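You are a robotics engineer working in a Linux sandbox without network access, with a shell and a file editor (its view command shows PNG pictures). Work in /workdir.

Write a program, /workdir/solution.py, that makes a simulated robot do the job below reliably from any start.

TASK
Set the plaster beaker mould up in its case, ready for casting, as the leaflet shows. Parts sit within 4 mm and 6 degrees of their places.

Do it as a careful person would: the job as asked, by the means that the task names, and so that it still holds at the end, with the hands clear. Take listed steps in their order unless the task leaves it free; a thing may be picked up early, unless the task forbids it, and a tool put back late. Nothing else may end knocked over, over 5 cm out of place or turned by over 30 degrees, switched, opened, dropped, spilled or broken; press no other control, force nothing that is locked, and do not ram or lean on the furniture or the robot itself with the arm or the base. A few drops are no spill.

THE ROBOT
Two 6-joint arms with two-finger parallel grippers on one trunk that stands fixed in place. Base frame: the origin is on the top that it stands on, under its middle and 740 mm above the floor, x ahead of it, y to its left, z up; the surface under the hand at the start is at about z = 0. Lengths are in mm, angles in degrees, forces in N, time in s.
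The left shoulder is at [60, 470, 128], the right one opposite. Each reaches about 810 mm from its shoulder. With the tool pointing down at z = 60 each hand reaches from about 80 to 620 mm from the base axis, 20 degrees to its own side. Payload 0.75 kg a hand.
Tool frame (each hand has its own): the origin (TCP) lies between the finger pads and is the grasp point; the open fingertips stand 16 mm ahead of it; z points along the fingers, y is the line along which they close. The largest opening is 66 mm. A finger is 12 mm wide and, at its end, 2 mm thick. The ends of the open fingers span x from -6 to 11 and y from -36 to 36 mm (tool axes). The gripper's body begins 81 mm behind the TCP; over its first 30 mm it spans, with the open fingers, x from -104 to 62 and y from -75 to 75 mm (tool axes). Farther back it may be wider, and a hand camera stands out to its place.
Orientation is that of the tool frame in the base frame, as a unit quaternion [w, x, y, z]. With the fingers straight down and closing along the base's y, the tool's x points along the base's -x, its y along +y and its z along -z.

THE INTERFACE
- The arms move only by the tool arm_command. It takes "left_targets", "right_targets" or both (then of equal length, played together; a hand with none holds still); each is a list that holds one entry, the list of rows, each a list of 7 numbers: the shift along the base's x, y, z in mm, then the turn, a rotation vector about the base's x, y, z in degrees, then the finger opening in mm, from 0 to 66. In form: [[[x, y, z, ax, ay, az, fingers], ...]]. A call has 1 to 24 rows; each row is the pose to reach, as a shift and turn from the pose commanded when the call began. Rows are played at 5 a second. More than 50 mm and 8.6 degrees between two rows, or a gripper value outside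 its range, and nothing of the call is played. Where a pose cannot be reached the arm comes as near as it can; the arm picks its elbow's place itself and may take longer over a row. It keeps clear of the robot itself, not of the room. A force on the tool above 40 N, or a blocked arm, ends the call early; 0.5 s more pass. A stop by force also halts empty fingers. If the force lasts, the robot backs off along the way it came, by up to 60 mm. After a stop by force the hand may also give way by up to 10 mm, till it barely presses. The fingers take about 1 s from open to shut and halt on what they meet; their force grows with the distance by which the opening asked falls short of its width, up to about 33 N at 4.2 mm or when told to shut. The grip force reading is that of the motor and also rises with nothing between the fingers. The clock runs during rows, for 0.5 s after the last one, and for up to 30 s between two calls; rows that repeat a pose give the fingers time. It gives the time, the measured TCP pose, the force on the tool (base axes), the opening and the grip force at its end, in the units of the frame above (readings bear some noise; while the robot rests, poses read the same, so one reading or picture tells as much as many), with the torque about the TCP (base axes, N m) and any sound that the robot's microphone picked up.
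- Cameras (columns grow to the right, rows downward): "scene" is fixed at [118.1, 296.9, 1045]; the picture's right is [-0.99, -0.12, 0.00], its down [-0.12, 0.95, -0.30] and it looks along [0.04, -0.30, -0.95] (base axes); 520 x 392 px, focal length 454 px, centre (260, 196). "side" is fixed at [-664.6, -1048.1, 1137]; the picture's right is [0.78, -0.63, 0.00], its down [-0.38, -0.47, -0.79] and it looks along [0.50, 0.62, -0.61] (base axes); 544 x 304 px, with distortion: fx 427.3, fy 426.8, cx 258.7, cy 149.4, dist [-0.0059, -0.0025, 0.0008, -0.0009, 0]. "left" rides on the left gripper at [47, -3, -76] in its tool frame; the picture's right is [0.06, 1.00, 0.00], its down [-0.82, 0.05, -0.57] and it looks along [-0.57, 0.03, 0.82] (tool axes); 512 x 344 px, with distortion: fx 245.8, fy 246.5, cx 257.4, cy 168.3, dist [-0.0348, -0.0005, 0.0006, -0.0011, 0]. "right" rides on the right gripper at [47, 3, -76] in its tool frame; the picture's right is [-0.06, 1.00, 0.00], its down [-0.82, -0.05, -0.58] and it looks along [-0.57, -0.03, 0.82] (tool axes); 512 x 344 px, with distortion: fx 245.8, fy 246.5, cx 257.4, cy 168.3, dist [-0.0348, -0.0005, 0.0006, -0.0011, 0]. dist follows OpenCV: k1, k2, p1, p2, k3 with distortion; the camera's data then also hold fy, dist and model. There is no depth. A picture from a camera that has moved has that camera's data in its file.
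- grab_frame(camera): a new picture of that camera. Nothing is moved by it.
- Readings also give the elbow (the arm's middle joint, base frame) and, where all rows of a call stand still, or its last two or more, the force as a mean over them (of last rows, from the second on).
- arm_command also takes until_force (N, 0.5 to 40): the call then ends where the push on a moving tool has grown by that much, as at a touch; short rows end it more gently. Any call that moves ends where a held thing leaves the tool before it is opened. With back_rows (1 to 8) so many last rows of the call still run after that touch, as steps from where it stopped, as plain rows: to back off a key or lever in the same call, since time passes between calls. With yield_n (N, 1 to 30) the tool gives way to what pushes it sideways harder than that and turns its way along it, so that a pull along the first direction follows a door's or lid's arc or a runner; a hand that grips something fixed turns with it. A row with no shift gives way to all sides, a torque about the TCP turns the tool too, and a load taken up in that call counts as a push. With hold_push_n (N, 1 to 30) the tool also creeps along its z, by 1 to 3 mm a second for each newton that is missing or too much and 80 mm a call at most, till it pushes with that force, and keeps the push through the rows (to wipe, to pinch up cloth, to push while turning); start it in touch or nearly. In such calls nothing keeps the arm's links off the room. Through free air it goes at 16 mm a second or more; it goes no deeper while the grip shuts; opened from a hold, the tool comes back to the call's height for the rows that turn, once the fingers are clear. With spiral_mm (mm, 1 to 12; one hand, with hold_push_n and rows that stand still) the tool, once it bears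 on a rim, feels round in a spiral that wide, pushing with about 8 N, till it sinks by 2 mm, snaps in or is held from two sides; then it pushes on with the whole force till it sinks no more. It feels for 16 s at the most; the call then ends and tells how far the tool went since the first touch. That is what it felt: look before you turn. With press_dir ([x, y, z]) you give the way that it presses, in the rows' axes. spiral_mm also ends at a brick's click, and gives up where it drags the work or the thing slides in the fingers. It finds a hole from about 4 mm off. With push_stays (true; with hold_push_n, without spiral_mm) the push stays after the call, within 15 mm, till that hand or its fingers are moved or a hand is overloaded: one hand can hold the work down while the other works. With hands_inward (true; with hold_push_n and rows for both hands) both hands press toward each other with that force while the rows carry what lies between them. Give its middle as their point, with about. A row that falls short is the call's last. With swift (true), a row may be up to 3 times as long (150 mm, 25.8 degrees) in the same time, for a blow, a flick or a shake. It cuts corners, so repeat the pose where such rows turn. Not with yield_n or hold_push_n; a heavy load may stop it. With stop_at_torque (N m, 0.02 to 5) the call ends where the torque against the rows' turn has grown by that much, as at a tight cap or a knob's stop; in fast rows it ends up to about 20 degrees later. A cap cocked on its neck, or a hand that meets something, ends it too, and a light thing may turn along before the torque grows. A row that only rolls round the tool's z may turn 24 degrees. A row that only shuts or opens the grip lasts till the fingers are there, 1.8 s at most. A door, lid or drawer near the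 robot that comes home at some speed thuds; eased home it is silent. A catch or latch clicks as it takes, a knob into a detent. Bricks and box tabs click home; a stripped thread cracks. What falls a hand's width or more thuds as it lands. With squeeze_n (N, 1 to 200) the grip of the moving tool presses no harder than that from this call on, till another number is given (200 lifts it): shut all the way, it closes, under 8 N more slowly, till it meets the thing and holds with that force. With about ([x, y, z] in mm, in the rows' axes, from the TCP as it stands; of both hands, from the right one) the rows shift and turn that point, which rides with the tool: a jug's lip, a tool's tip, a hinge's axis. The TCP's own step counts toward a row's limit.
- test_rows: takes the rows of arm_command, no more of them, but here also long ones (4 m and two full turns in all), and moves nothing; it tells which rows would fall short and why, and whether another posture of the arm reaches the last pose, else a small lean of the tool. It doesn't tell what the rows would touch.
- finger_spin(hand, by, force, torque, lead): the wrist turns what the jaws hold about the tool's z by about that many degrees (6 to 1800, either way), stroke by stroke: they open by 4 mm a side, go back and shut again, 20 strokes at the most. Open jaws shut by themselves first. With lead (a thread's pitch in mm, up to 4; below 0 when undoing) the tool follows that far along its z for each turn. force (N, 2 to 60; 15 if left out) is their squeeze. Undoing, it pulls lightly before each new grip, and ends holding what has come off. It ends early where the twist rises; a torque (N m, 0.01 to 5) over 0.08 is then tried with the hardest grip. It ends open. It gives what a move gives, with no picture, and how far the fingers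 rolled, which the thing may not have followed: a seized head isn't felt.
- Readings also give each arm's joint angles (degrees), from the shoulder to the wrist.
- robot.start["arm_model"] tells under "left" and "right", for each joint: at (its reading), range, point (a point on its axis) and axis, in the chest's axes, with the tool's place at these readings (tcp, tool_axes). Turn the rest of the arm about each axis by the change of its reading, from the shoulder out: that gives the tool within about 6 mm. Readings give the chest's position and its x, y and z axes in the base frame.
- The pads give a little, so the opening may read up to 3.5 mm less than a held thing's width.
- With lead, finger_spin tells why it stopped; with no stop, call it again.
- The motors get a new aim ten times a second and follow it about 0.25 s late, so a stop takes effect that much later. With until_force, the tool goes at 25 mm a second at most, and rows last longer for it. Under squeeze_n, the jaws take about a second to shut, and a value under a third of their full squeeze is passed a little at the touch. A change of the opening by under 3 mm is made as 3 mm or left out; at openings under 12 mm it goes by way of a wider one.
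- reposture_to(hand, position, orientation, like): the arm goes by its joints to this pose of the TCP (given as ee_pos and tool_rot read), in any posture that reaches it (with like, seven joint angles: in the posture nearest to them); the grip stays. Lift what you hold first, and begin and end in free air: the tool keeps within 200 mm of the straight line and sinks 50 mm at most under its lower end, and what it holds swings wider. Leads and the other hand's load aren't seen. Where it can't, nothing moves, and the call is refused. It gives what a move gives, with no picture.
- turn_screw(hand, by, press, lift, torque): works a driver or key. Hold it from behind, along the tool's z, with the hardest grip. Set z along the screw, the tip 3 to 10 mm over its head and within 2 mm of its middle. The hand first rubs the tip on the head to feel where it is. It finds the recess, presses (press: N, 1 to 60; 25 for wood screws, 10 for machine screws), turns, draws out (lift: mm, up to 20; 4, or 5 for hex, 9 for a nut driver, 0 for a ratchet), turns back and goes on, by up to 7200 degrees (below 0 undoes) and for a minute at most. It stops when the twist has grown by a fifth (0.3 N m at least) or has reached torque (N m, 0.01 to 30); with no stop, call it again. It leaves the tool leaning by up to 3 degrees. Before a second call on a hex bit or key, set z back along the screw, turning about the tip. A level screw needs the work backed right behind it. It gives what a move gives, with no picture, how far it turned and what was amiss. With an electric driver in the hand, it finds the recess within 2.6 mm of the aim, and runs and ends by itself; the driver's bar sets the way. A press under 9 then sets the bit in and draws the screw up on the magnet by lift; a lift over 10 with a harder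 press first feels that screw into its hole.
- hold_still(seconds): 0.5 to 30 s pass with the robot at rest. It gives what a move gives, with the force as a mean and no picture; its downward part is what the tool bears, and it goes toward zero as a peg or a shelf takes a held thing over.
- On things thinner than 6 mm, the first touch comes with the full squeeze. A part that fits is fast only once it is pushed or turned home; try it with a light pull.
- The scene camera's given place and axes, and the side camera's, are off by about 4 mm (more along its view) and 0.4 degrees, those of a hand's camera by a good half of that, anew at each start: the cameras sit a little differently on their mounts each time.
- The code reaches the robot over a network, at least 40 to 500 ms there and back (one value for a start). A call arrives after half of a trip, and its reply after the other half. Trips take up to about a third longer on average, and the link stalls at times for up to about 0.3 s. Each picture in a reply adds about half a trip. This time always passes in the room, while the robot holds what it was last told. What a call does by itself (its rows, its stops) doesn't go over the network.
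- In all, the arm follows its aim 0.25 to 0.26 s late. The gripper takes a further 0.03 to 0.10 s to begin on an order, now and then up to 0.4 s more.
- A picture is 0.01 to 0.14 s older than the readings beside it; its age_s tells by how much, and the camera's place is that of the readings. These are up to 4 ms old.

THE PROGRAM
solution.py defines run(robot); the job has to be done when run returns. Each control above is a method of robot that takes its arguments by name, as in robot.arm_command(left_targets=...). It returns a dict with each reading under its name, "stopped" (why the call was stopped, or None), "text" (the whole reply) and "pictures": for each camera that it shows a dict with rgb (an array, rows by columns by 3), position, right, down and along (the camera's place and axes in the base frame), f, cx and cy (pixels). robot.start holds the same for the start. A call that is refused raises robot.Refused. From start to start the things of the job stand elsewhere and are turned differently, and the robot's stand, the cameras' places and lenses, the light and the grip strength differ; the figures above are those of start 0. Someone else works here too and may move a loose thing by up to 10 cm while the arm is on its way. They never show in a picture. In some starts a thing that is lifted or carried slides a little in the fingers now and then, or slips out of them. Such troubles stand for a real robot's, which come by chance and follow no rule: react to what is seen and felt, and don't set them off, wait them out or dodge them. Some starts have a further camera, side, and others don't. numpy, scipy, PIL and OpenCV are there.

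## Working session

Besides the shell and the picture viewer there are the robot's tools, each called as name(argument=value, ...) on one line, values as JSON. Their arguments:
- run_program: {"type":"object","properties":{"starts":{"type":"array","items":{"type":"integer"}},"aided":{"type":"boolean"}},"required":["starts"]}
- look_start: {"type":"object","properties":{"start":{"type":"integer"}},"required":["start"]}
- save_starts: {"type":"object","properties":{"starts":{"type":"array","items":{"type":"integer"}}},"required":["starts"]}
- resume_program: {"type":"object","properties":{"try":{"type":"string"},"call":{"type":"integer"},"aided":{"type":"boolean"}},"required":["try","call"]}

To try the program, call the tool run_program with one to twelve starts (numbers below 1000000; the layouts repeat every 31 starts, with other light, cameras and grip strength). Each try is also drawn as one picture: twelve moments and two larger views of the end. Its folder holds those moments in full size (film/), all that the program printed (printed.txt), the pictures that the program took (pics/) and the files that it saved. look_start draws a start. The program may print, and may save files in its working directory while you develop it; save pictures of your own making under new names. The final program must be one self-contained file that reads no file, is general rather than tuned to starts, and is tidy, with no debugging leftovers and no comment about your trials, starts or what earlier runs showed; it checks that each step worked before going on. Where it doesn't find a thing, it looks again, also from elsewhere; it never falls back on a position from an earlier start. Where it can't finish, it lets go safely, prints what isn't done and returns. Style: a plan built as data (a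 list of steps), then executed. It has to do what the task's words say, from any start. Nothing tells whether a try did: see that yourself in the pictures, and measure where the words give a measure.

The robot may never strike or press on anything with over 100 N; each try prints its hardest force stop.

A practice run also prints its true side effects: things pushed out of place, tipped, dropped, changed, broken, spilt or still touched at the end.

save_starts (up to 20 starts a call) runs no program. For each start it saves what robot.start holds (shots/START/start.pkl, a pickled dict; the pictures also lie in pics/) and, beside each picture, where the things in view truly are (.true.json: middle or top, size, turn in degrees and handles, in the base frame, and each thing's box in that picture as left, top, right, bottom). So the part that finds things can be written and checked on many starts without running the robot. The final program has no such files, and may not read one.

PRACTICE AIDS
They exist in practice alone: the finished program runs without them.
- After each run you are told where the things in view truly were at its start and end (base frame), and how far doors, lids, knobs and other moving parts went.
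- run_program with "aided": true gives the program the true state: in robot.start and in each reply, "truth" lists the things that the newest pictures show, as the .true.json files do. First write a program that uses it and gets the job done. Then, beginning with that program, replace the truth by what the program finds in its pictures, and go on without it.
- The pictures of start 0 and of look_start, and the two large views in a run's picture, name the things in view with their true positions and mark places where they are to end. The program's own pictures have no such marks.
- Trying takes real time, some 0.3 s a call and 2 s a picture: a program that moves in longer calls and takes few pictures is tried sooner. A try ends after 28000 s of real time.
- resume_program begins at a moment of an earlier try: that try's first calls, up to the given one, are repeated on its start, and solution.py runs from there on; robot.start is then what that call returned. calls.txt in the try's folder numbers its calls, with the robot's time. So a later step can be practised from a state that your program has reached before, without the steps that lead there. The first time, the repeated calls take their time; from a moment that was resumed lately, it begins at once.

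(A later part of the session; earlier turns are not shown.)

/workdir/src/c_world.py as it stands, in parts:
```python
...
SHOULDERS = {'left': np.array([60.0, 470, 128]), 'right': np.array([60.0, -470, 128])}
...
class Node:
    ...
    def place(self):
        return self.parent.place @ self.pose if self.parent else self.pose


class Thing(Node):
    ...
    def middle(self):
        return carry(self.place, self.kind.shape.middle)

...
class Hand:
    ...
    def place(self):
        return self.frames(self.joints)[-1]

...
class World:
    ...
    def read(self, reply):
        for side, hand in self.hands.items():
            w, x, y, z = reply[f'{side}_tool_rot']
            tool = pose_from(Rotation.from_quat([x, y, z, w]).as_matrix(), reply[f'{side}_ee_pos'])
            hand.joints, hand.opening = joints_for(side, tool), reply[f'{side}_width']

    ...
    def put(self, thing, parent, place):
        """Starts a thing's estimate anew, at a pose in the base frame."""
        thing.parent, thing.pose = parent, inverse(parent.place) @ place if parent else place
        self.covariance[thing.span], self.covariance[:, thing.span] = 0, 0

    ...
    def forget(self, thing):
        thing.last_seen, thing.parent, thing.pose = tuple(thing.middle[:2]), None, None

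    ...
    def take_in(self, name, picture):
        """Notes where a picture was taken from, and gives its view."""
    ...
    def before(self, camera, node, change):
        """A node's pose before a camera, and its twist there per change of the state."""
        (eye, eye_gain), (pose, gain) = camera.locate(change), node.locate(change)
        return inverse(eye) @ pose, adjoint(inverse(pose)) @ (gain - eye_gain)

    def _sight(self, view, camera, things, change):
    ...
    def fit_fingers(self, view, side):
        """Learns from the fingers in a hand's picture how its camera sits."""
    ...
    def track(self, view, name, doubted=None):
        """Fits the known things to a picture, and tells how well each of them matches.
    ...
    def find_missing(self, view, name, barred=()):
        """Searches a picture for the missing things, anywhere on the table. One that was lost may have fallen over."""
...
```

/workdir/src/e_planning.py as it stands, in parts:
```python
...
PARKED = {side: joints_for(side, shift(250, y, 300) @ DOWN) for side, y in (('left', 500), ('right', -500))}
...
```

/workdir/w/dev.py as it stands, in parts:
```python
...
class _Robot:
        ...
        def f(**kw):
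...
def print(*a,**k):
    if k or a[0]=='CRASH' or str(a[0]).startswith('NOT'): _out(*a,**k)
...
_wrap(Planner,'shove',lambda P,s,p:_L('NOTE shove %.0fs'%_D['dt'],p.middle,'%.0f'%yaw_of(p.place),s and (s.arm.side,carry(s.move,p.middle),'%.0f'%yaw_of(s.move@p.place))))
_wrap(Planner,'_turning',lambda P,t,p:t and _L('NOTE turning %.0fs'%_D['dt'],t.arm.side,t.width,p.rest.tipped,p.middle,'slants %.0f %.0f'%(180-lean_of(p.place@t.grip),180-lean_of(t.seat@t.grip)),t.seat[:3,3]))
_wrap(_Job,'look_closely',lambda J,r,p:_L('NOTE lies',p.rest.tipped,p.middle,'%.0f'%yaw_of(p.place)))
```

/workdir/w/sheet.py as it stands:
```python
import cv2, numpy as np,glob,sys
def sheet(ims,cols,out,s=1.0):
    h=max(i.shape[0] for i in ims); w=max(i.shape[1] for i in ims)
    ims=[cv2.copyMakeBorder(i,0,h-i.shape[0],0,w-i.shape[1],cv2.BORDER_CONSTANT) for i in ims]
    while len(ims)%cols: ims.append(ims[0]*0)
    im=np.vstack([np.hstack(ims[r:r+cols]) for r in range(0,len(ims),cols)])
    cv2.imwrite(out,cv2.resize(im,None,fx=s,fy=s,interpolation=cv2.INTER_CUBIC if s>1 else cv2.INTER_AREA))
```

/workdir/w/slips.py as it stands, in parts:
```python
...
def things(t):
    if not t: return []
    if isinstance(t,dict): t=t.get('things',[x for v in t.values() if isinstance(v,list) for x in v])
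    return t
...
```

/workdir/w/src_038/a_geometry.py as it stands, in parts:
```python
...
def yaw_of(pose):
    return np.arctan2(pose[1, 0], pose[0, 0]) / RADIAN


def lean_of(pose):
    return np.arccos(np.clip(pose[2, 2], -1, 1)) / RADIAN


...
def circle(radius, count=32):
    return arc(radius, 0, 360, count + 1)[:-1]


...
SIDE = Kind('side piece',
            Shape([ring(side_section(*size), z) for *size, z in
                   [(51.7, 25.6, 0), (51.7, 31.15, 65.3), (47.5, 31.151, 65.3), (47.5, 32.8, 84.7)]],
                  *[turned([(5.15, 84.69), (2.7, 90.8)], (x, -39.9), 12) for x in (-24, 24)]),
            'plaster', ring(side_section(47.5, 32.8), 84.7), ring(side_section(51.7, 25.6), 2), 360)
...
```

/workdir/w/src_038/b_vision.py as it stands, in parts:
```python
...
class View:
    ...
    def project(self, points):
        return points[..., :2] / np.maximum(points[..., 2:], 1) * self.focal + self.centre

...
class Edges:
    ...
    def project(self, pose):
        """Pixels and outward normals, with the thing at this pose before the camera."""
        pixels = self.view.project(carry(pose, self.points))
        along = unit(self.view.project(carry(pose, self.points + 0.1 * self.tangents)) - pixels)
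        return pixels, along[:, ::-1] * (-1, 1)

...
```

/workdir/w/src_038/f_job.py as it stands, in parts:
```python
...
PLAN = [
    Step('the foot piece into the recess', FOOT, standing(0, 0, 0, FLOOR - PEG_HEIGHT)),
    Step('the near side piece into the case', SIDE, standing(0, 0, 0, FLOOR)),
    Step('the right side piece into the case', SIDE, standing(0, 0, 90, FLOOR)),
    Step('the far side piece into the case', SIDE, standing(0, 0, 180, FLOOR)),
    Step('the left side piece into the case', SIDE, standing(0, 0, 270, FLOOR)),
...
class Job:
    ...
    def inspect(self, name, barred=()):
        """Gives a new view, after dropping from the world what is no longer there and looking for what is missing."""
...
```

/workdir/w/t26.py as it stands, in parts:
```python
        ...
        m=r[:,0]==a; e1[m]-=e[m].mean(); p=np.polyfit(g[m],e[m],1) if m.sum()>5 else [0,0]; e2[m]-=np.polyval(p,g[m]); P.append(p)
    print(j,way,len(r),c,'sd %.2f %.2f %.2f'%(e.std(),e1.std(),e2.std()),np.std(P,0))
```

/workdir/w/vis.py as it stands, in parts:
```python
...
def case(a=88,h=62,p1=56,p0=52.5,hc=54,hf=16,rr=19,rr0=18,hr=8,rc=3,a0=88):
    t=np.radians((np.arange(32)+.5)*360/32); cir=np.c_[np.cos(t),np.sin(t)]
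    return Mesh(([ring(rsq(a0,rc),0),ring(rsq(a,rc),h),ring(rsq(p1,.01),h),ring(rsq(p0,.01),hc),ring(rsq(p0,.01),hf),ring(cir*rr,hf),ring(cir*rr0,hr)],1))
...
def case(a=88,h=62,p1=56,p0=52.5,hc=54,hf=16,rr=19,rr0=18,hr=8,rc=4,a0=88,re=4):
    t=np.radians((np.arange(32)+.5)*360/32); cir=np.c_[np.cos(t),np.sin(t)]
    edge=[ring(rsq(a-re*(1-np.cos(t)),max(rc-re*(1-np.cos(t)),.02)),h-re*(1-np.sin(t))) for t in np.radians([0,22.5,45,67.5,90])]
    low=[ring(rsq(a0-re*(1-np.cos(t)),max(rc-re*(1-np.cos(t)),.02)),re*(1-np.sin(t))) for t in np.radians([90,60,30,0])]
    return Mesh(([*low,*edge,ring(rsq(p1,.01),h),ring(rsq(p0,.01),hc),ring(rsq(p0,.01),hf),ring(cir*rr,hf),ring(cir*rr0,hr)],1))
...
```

```bash
cd /workdir && cp w/final_038.py solution.py; grep -v "pic.*right" runs/039_start108/log.txt | cut -c1-330 | head -44; ls runs/039_start108 | tr '\n' ' '; cat w/t51.py | head -40
```

```text
  5  435   pic1 scene 0.0s 
  5  435   find 6.0s missing ['foot piece', 'side piece', 'side piece'] leaflet [636.7 -35.9 -96.5] []
  5  435   pic2 scene 0.2s ca1:207/82/90
  8  452   pic3 left 0.2s ca1:304/69/91
  8  452   find 1.3s missing ['foot piece', 'side piece', 'side piece'] leaflet [636.7 -35.9 -96.5] [([648.0, -44.0], -97.0)]
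  8  452   pic4 left 0.1s ca1:304/69/91
 11  463   pic5 left 0.1s ca1:237/78/99
 11  463   find 1.8s missing ['foot piece', 'side piece', 'side piece'] leaflet [636.7 -35.9 -96.5] [([648.0, -44.0], -97.0)]
 11  463   pic6 left 0.1s ca1:240/78/99
 14  472   pic7 left 0.1s ca1:240/66/99
 14  472   find 2.6s missing ['foot piece', 'side piece', 'side piece'] leaflet [636.7 -35.9 -96.5] [([648.0, -44.0], -97.0)]
 14  472   pic8 left 0.1s ca1:242/69/98
 17  484   pic9 left 0.1s ca1:293/69/98
 17  484   find 1.0s missing ['foot piece', 'side piece', 'side piece'] leaflet [636.7 -35.9 -96.5] [([648.0, -44.0], -97.0)]
 17  484   pic10 left 0.1s ca1:292/69/98
 23  511   find 1.1s missing ['foot piece', 'side piece', 'side piece'] leaflet [636.7 -35.9 -96.5] [([648.0, -44.0], -97.0)]
 25  518   find 2.2s missing ['foot piece', 'side piece', 'side piece'] leaflet [636.7 -35.9 -96.5] [([648.0, -44.0], -97.0)]
 27  526   find 1.8s missing ['foot piece', 'side piece', 'side piece'] leaflet [636.7 -35.9 -96.5] [([648.0, -44.0], -97.0)]
 29  534   find 1.0s missing ['foot piece', 'side piece', 'side piece'] leaflet [636.7 -35.9 -96.5] [([648.0, -44.0], -97.0)]
 31  544   errors left [ 1.8  0.1  0.2 -0.0 -0.0 -0.0 -0.2 -0.0 -0.0  0.2 -1.4  1.7]
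 31  544   errors right [ 2.8  4.9  0.3 -0.1  0.1  0.0  1.6  0.2 -0.1 -5.5 -0.3 -0.4]
 32  544   pic19 scene 0.1s ca1:207/79/89
 32  544   find 3.8s missing ['foot piece', 'side piece', 'side piece'] leaflet [636.7 -35.9 -96.5] []
 32  544   pic20 scene 0.1s ca1:207/78/89
 32  544 NOTE (array([ 342.4,  395.1,   16.8]), 90)
 32  544 NOTE (array([ 306.1,  121.0,   16.8]), 90)
 32  544 NOTE False
 32  544 NOTE False
 32  544 NOTE [{'centre': [301.0, 120.0, 17.0], 'yaw': 40.0, 'tilt': 90}, {'centre': [338.0, 393.0, 17.0], 'yaw': -163.0, 'tilt': 90}, {'centre': [361.0, 67.0, 48.0], 'yaw': -3.0, 'tilt': 18}, {'centre': [280.0, -39.0, 74.0], 'yaw': -93.0, 'tilt': 0}]
 35  556   pic21 left 0.1s ca1:208/61/100
 38  566   pic22 left 0.1s ca1:206/64/91
 40  572   pic23 left 0.1s ca1:168/63/90
 43  582   pic24 left 0.1s ca1:98/53/100
 61  649   pic29 left 0.0s 
 61  649   find 2.0s missing ['foot piece', 'side piece', 'side piece'] leaflet [636.7 -35.9 -96.5] []
 61  649   pic30 left 0.2s 
 62  655 NOTE lies 90 [ 342.6  394.3   16.8] -163
 62  655 NOTE scoop left 90 45 0 0 [ 342.6  394.3   16.8]
 66  669   pic31 left 0.3s ca1:81/27/93! si5:232/69/92 | chg [ 0.3 -0.0  0.3 -0.0 -0.1 -0.0] err [-4.5 -0.2  0.2 -0.2] tilt 90
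 67  674   slide miss [-1.0  0.5 -2.7 -0.0  0.3  0.3] F [-1.8 -1.8  4.7] w 65.3
 68  676   slide miss [-1.0  0.4 -2.7  0.1  0.2  0.0] F [-4.5  2.2  4.7] w 65.3
 69  678 REPLY arm_command stopped in row 7 (left hand): the force on the tool passed its limit at 51 N (the readings are from after the stop); the commanded pose is now the measured one ['stops so far: 1, the hardest at 51 N']
 70  679 SETBACK stopped in row 7 (left hand): the force on the tool passed its limit at 51 N (the readings are from after the stop); the commanded pose is now the measured one
 70  679 CRASH f._checked(path), learn)
calls.txt film film.png log.txt ov001.jpg ov002.jpg ov003.jpg ov004.jpg ov005.jpg ov006.jpg ov007.jpg ov008.jpg ov009.jpg ov010.jpg ov011.jpg ov012.jpg ov013.jpg ov014.jpg ov015.jpg ov016.jpg ov017.jpg ov018.jpg ov019.jpg ov020.jpg ov021.jpg ov022.jpg ov023.jpg ov024.jpg ov025.jpg ov026.jpg ov027.jpg ov028.jpg ov029.jpg ov030.jpg ov031.jpg pics printed.txt rec.pkl snap032.pkl snap059.pkl snap062.pkl solution.py """replays the pictures of the first survey and the calibration with some source"""
import os,sys,glob,pickle,json
os.environ['OMP_NUM_THREADS']=os.environ['OPENBLAS_NUM_THREADS']='1'
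for f in sorted(glob.glob(sys.argv[1]+'/[a-x]_*.py')): exec(compile(open(f).read(),f,'exec'))
cv2.setNumThreads(1); np.set_printoptions(precision=1,suppress=True,linewidth=220)
def loadpic(f):
    d=json.load(open(f[:-4]+'.json')); d['rgb']=cv2.imread(f)[:,:,::-1]; return d
def one(d):
    st,rec=pickle.load(open(d+'/rec.pkl','rb')); n=sum(r[0]=='grab_frame' for r in rec); pics=sorted(glob.glob(d+'/pics/*.png'))[-n:]
    end=int([l for l in open(d+'/log.txt') if ' transfer ' in l][0].split()[0])
    class R: start=st
    J=Job(R); W=J.world; out=[]
    for a in J.arms: W.fit_fingers(W.take_in(a.side,st['pictures'][a.side]),a.side)
    p=0; rng=np.random.default_rng(int(d.split('start')[1])+int(os.environ.get('SEED',0))); true=pickle.load(open(sorted(glob.glob(d+'/snap*.pkl'))[-1],'rb'))['err']
    for k,h in W.hands.items():
        e=np.zeros(18); e[:12]=rng.standard_normal(12)*np.array([6,3,1,.1,.2,0,.9,.4,.4,2.3,1.4,2.4])*float(os.environ['K']); h.errors=true[k]+e; h.errors[12:]=0; out.append(str(e[[0,1,6,9,10,11]].round().astype(int)))
    for nm,kw,r in rec[:end]:
        if nm!='grab_frame': W.read(r); continue
        c=kw['camera']; pic=loadpic(pics[p]); p+=1; V=[]
        def snap(name): V.append(W.take_in(name,pic)); return V[0]
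        J.snap=snap; J.inspect(c); m=W._match({c:V[0]},W.case)
        out.append('%s%.0f%s'%(c[0],100*m.sharp,'-%d'%len(W.missing) if W.missing else ''))
        if 0 and W.missing and hasattr(W,'unexplained'): out.append(str([(q,round(float(W.unexplained(V[0],q)),2)) for q in sorted(SEARCH_POINTS,key=lambda q:-W.unexplained(V[0],q))][:4]))
    return d[5:]+' '+' '.join(out)+' '+' '.join('%.1f'%abs(h.errors-true[k])[9:12].max() for k,h in W.hands.items())
from multiprocessing import Pool
with Pool(os.cpu_count()) as P:
    for s in P.imap(one,sys.argv[2:]): print(s,flush=True)
```

```bash
cd /workdir && cat > w/lib.py <<'E'
import os,sys,glob,pickle,json,time
os.environ['OMP_NUM_THREADS']=os.environ['OPENBLAS_NUM_THREADS']='1'
for _f in sorted(glob.glob(os.environ.get('SRC','/workdir/src')+'/[a-x]_*.py')): exec(compile(open(_f).read(),_f,'exec'))
cv2.setNumThreads(1); np.set_printoptions(precision=1,suppress=True,linewidth=220)
def loadpic(f):
    d=json.load(open(f[:-4]+'.json')); d['rgb']=cv2.imread(f)[:,:,::-1]; return d
def loadsnap(f):
    S=pickle.load(open(f,'rb'))
    class R: start=S['start']
    J=Job(R); W=J.world
    W.covariance=S['cov']; W.mounts=S['mounts']
    for k,h in W.hands.items(): h.errors=S['err'][k]; h.joints=PARKED[k].copy()
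    for k,c in W.cameras.items(): c.pose=S['cams'][k]
    for t,(inc,p,*rest) in zip(W.things,S['things']): t.parent,t.pose=(W.case if inc else None),p; t.last_seen=None if p is not None else (200,0)
    J.seated={PLAN[k]:W.things[v] for k,v in S['seated'].items()}
    return J
def overlay(W,view,name,s=2):
    cam=W.cameras[name]; im=cv2.resize(np.ascontiguousarray(np.clip(view.rgb[:,:,::-1],0,255)).astype(np.uint8),None,fx=s,fy=s,interpolation=cv2.INTER_CUBIC)
    none=np.zeros(len(W.covariance))
    for th,e in W._sight(view,cam,W.known,none).items():
        px,_=e.project(W.before(cam,th,none)[0])
        for p,o in zip(px,e.outer): cv2.circle(im,tuple(int(round(v*16)) for v in (p+.5)*s-.5),14,(0,0,255) if o else (255,0,255),-1,cv2.LINE_AA,4)
    return im
exec(open('/workdir/w/sheet.py').read())
E
python - <<'E'
exec(open('/workdir/w/lib.py').read())
st,rec=pickle.load(open('runs/039_start108/rec.pkl','rb'))
for n,kw,r in rec[64:70]:
    print(n, {k:r[k] for k in r if k.startswith('left') and k not in('left_elbow','left_finger_force')})
    if 'left_targets' in kw: print(np.array(kw['left_targets'][0]))
E
nproc
```

```text
arm_command {'left_ee_pos': [324.4, 433.1, 90.8], 'left_tool_rot': [0.39, 0.908, 0.148, 0.041], 'left_force': [1.2, 1.0, -1.7], 'left_ft_torque': [-0.13, 0.02, -0.07], 'left_width': 66.0, 'left_joint angles': [-24.3, -6.0, 0.0, 138.7, 50.6, 67.2, 145.1], "left joints allow a turn about the tool's z of": [320.0, -30.0]}
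[[ 0.1  0.  -1.4 -0.5  1.1  1.4 66. ]
 [ 0.2  0.  -2.3 -0.8  1.7  2.3 66. ]
 [ 0.2  0.  -2.6 -0.9  1.9  2.6 66. ]
 [ 0.2  0.  -2.6 -0.9  1.9  2.6 66. ]
 [ 0.2  0.  -2.6 -0.9  1.9  2.6 66. ]
 [ 2.3  0.6  2.  -0.3  0.7  2.2 66. ]]
grab_frame {}
arm_command {'left_ee_pos': [326.1, 431.5, 39.6], 'left_tool_rot': [0.392, 0.907, 0.146, 0.045], 'left_force': [-1.8, -1.8, 4.7], 'left_ft_torque': [0.19, 0.14, 0.04], 'left_width': 65.3, 'left_joint angles': [-24.0, 3.5, 0.0, 141.9, 56.4, 59.5, 133.3], "left joints allow a turn about the tool's z of": [300.0, -40.0]}
[[ -1.8  -0.8  -3.9  -0.3   0.7  -0.   66. ]
 [ -2.4  -1.1  -6.7  -0.4   0.9  -0.   66. ]
 [ -2.4  -2.  -11.4  -0.5   0.9  -0.1  66. ]
 [ -2.3  -2.1 -18.5  -0.5   0.9  -0.1  66. ]
 [ -2.1  -2.3 -27.2  -0.6   0.9  -0.1  66. ]
 [ -2.   -2.5 -36.5  -0.6   0.9  -0.   66. ]
 [ -1.8  -2.7 -45.2  -0.7   0.8   0.   66. ]
 [ -1.6  -2.9 -52.3  -0.7   0.8   0.1  66. ]
 [ -1.5  -2.9 -57.   -0.7   0.8   0.1  66. ]
 [ -1.5  -3.  -58.6  -0.7   0.8   0.1  66. ]
 [ -1.5  -3.  -58.6  -0.7   0.8   0.1  66. ]
 [ -1.5  -3.  -58.6  -0.7   0.8   0.1  66. ]
 [  1.8  -0.8 -54.1  -0.3  -0.2   0.1  66. ]]
arm_command {'left_ee_pos': [326.1, 431.6, 39.6], 'left_tool_rot': [0.393, 0.906, 0.148, 0.045], 'left_force': [-4.5, 2.2, 4.7], 'left_ft_torque': [-0.08, 0.15, -0.11], 'left_width': 65.3, 'left_joint angles': [-24.1, 3.5, 0.0, 141.9, 56.5, 59.5, 133.3], "left joints allow a turn about the tool's z of": [300.0, -40.0]}
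[[-1.7 -1.  -1.4 -0.3  0.5 -0.  66. ]
 [-3.1 -0.9 -4.5 -0.5  1.   0.2 66. ]
 [-3.1 -0.9 -4.5 -0.5  1.   0.2 66. ]
 [-3.1 -0.9 -4.5 -0.5  1.   0.2 66. ]
 [-0.  -0.  -0.   0.  -0.  -0.  66. ]]
arm_command {'left_ee_pos': [330.6, 424.9, 39.3], 'left_tool_rot': [0.384, 0.908, 0.16, 0.048], 'left_force': [-1.9, 1.1, 4.6], 'left_ft_torque': [0.41, 0.0, 0.07], 'left_width': 65.6, 'left_joint angles': [-21.8, 2.7, 0.0, 142.3, 57.8, 57.3, 135.5], "left joints allow a turn about the tool's z of": [310.0, -40.0]}
[[ -1.3  -1.7   0.   -0.4   0.4   0.1  66. ]
 [ -1.2  -4.5  -0.3  -0.5   0.6   0.1  66. ]
 [  0.2 -10.1  -0.9  -0.4   0.7   0.1  66. ]
 [  1.3 -17.3  -3.6  -0.6   1.2   0.1  66. ]
 [  2.7 -22.9  -4.3  -0.5   1.2   0.1  66. ]
 [  3.3 -25.1  -4.5  -0.5   1.3   0.1  66. ]
 [  3.3 -25.1  -4.5  -0.5   1.3   0.1  66. ]
 [  3.3 -25.1  -4.5  -0.5   1.3   0.1  66. ]
 [  6.8 -23.2   0.2  -0.1   0.   -0.   66. ]]
reposture_to {'left_ee_pos': [330.6, 424.9, 39.4], 'left_tool_rot': [0.385, 0.908, 0.16, 0.049], 'left_force': [1.4, 3.3, -0.2], 'left_ft_torque': [-0.1, 0.08, -0.14], 'left_width': 65.8, 'left_joint angles': [-21.8, 2.8, 0.0, 142.3, 57.9, 57.3, 135.5]}
2
```

View /workdir/runs/039_start108/film.png

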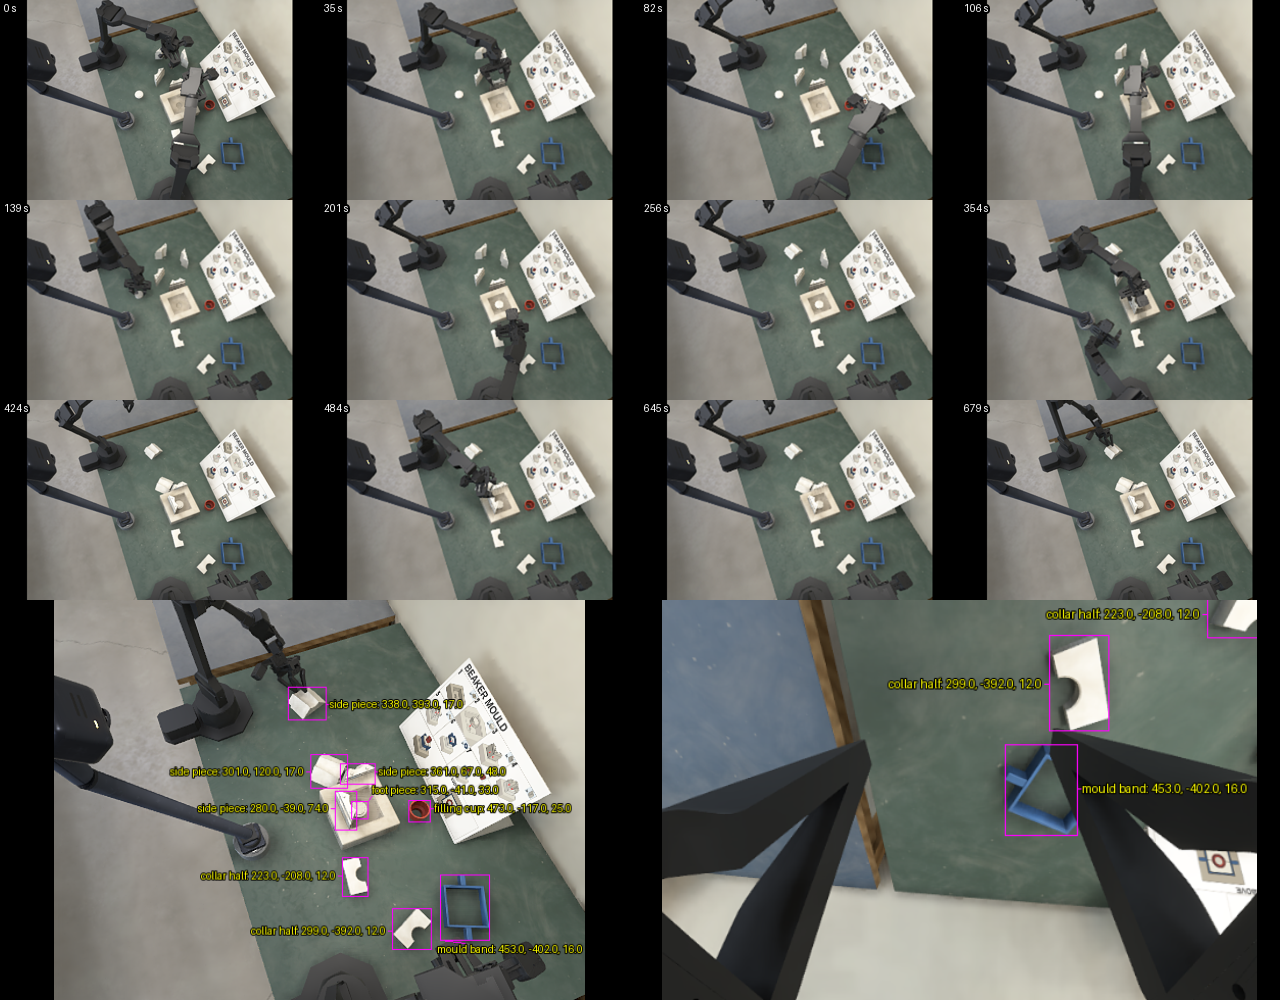

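```bash
cd /workdir && cat > w/t60.py <<'E'
exec(open('/workdir/w/lib.py').read())
def fresh():
    J=loadsnap('runs/039_start108/snap062.pkl'); W=J.world
    W.put(W.things[4],W.case,W.case.place@PLAN[0].seat)
    m=[t for t in W.missing if t.kind is SIDE]; W.put(m[0],W.case,W.case.place@PLAN[1].seat); m[1].last_seen=(365,70)
    return J,W,m[1]
ims=[]
fs=['runs/038_start108/pics/%s.png'%n for n in '178_scene 180_left 191_left 198_left 204_left 208_right 213_right 217_right 222_right 226_right'.split()]+sorted(glob.glob('runs/039_start108/pics/*.png'))[-10:-2]
for f in fs:
    J,W,t=fresh(); name=f.split('_')[-1][:-4]; v=W.take_in(name,loadpic(f)); 
    if '038' in f: W.hands['left'].opening=36
    W.track(v,name); t0=time.time(); W.find_missing(v,name); dt=time.time()-t0
    if t.pose is not None: m=W.track(v,name)[t]
    print(f[5:8],f[-13:],'%.1fs'%dt,t.pose is not None and (t.middle,'%.0f %.0f'%(lean_of(t.place),yaw_of(t.place)),m.samples,'%.2f %.2f'%(m.sharp,m.filled)))
    if name!='scene' and (t.pose is not None or len(sys.argv)>1): ims.append(overlay(W,v,name))
if ims: sheet(ims,4,'w/a.png',0.39)
E
python w/t60.py
```

```text
038 178_scene.png 4.6s False
038 /180_left.png 1.0s False
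038 /191_left.png 2.5s False
038 /198_left.png 1.6s False
038 /204_left.png 1.3s False
038 208_right.png 1.0s False
038 213_right.png 0.9s False
038 217_right.png 1.5s False
038 222_right.png 1.3s False
038 226_right.png 1.0s False
039 /223_left.png 1.6s False
039 /226_left.png 2.8s False
039 /228_left.png 1.9s False
039 /232_left.png 1.6s False
039 237_right.png 1.7s False
039 239_right.png 6.5s False
039 243_right.png 1.6s False
039 247_right.png 1.3s False
```

```bash
cd /workdir && cat > w/t61.py <<'E'
exec(open('/workdir/w/lib.py').read())
d='runs/038_start108/pics/'
st=dict(pickle.load(open('runs/039_start108/snap062.pkl','rb'))['start']); mounts=pickle.load(open('runs/039_start108/snap062.pkl','rb'))['mounts']
class R: start=st
J=Job(R); W=J.world
for s in SHOULDERS: W.hands[s].opening=66; W.fit_fingers(W.take_in(s,loadpic(d+'000_%s.png'%s)),s)
near=lambda p:min([t for t in W.known if t.kind is SIDE],key=lambda t:np.hypot(*(t.middle[:2]-p)))
ims=[]
for n in '009 013 018 022 026 036 039 042 045 049 091 110 158 178 180 185 195 198 204 208 213 217 222 226 232 246'.split():
    f=glob.glob(d+n+'*.png')[0]; name=f.split('_')[-1][:-4]
    for s in SHOULDERS: W.hands[s].joints=PARKED[s].copy()
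    if n=='091': W.put(W.things[4],W.case,W.case.place@PLAN[0].seat)
    if n=='110': W.forget(near((380,329))); W.hands['left'].opening=34.5
    if n=='158': W.put(near((481,228)),W.case,W.case.place@PLAN[1].seat)
    if n=='178': W.forget(near((280,178)))
    if n=='195' and not W.missing: W.forget(near((360,80)))
    J.snap=lambda name:W.take_in(name,loadpic(f)); t0=time.time(); v=J.inspect(name,W.lost_at if name=='scene' else ())
    if n>='158':
        print(n,name,'%.0fs'%(time.time()-t0),[t.pose is not None and '%s %.0f'%(t.middle.round(),lean_of(t.place)) for t in W.things[5:9]],len(W.missing))
        if n in '178 180 185 198 222 226'.split(): ims.append(cv2.resize(overlay(W,v,name),(1024,688)))
sheet(ims,3,'w/a.png',0.52)
E
python w/t61.py
```

```text
158 scene 0s ['[342. 395.  17.] 90', '[286. -38.  73.] 0', '[364.  86.  45.] 0', '[285. 181.  45.] 0'] 0
178 scene 5s ['[342. 395.  17.] 90', '[285. -38.  73.] 0', '[364.  86.  45.] 0', False] 1
180 left 2s ['[342. 395.  17.] 90', '[285. -38.  73.] 0', '[364.  86.  45.] 0', False] 1
185 left 2s ['[342. 395.  17.] 90', '[285. -37.  73.] 0', '[364.  86.  45.] 0', '[301. 130.  17.] 90'] 0
195 scene 5s ['[342. 395.  17.] 90', '[285. -37.  73.] 0', False, '[300. 129.  17.] 90'] 1
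198 left 2s ['[342. 395.  17.] 90', '[285. -37.  73.] 0', False, '[301. 128.  17.] 90'] 1
204 left 2s ['[342. 395.  17.] 90', '[285. -37.  73.] 0', False, '[301. 129.  17.] 90'] 1
208 right 1s ['[342. 395.  17.] 90', '[285. -37.  73.] 0', False, '[301. 129.  17.] 90'] 1
213 right 1s ['[342. 395.  17.] 90', '[285. -37.  73.] 0', False, '[301. 129.  17.] 90'] 1
217 right 2s ['[342. 395.  17.] 90', '[285. -37.  73.] 0', False, '[301. 129.  17.] 90'] 1
222 right 1s ['[342. 395.  17.] 90', '[285. -37.  73.] 0', False, '[301. 129.  17.] 90'] 1
226 right 1s ['[342. 395.  17.] 90', '[285. -37.  73.] 0', '[ 591. -202.   17.] 90', '[301. 129.  17.] 90'] 0
232 scene 0s ['[342. 395.  17.] 90', '[285. -37.  73.] 0', '[ 591. -202.   17.] 90', '[301. 128.  17.] 90'] 0
246 scene 0s ['[342. 395.  17.] 90', '[285. -37.  73.] 0', '[ 591. -202.   17.] 90', '[301. 128.  17.] 90'] 0
```

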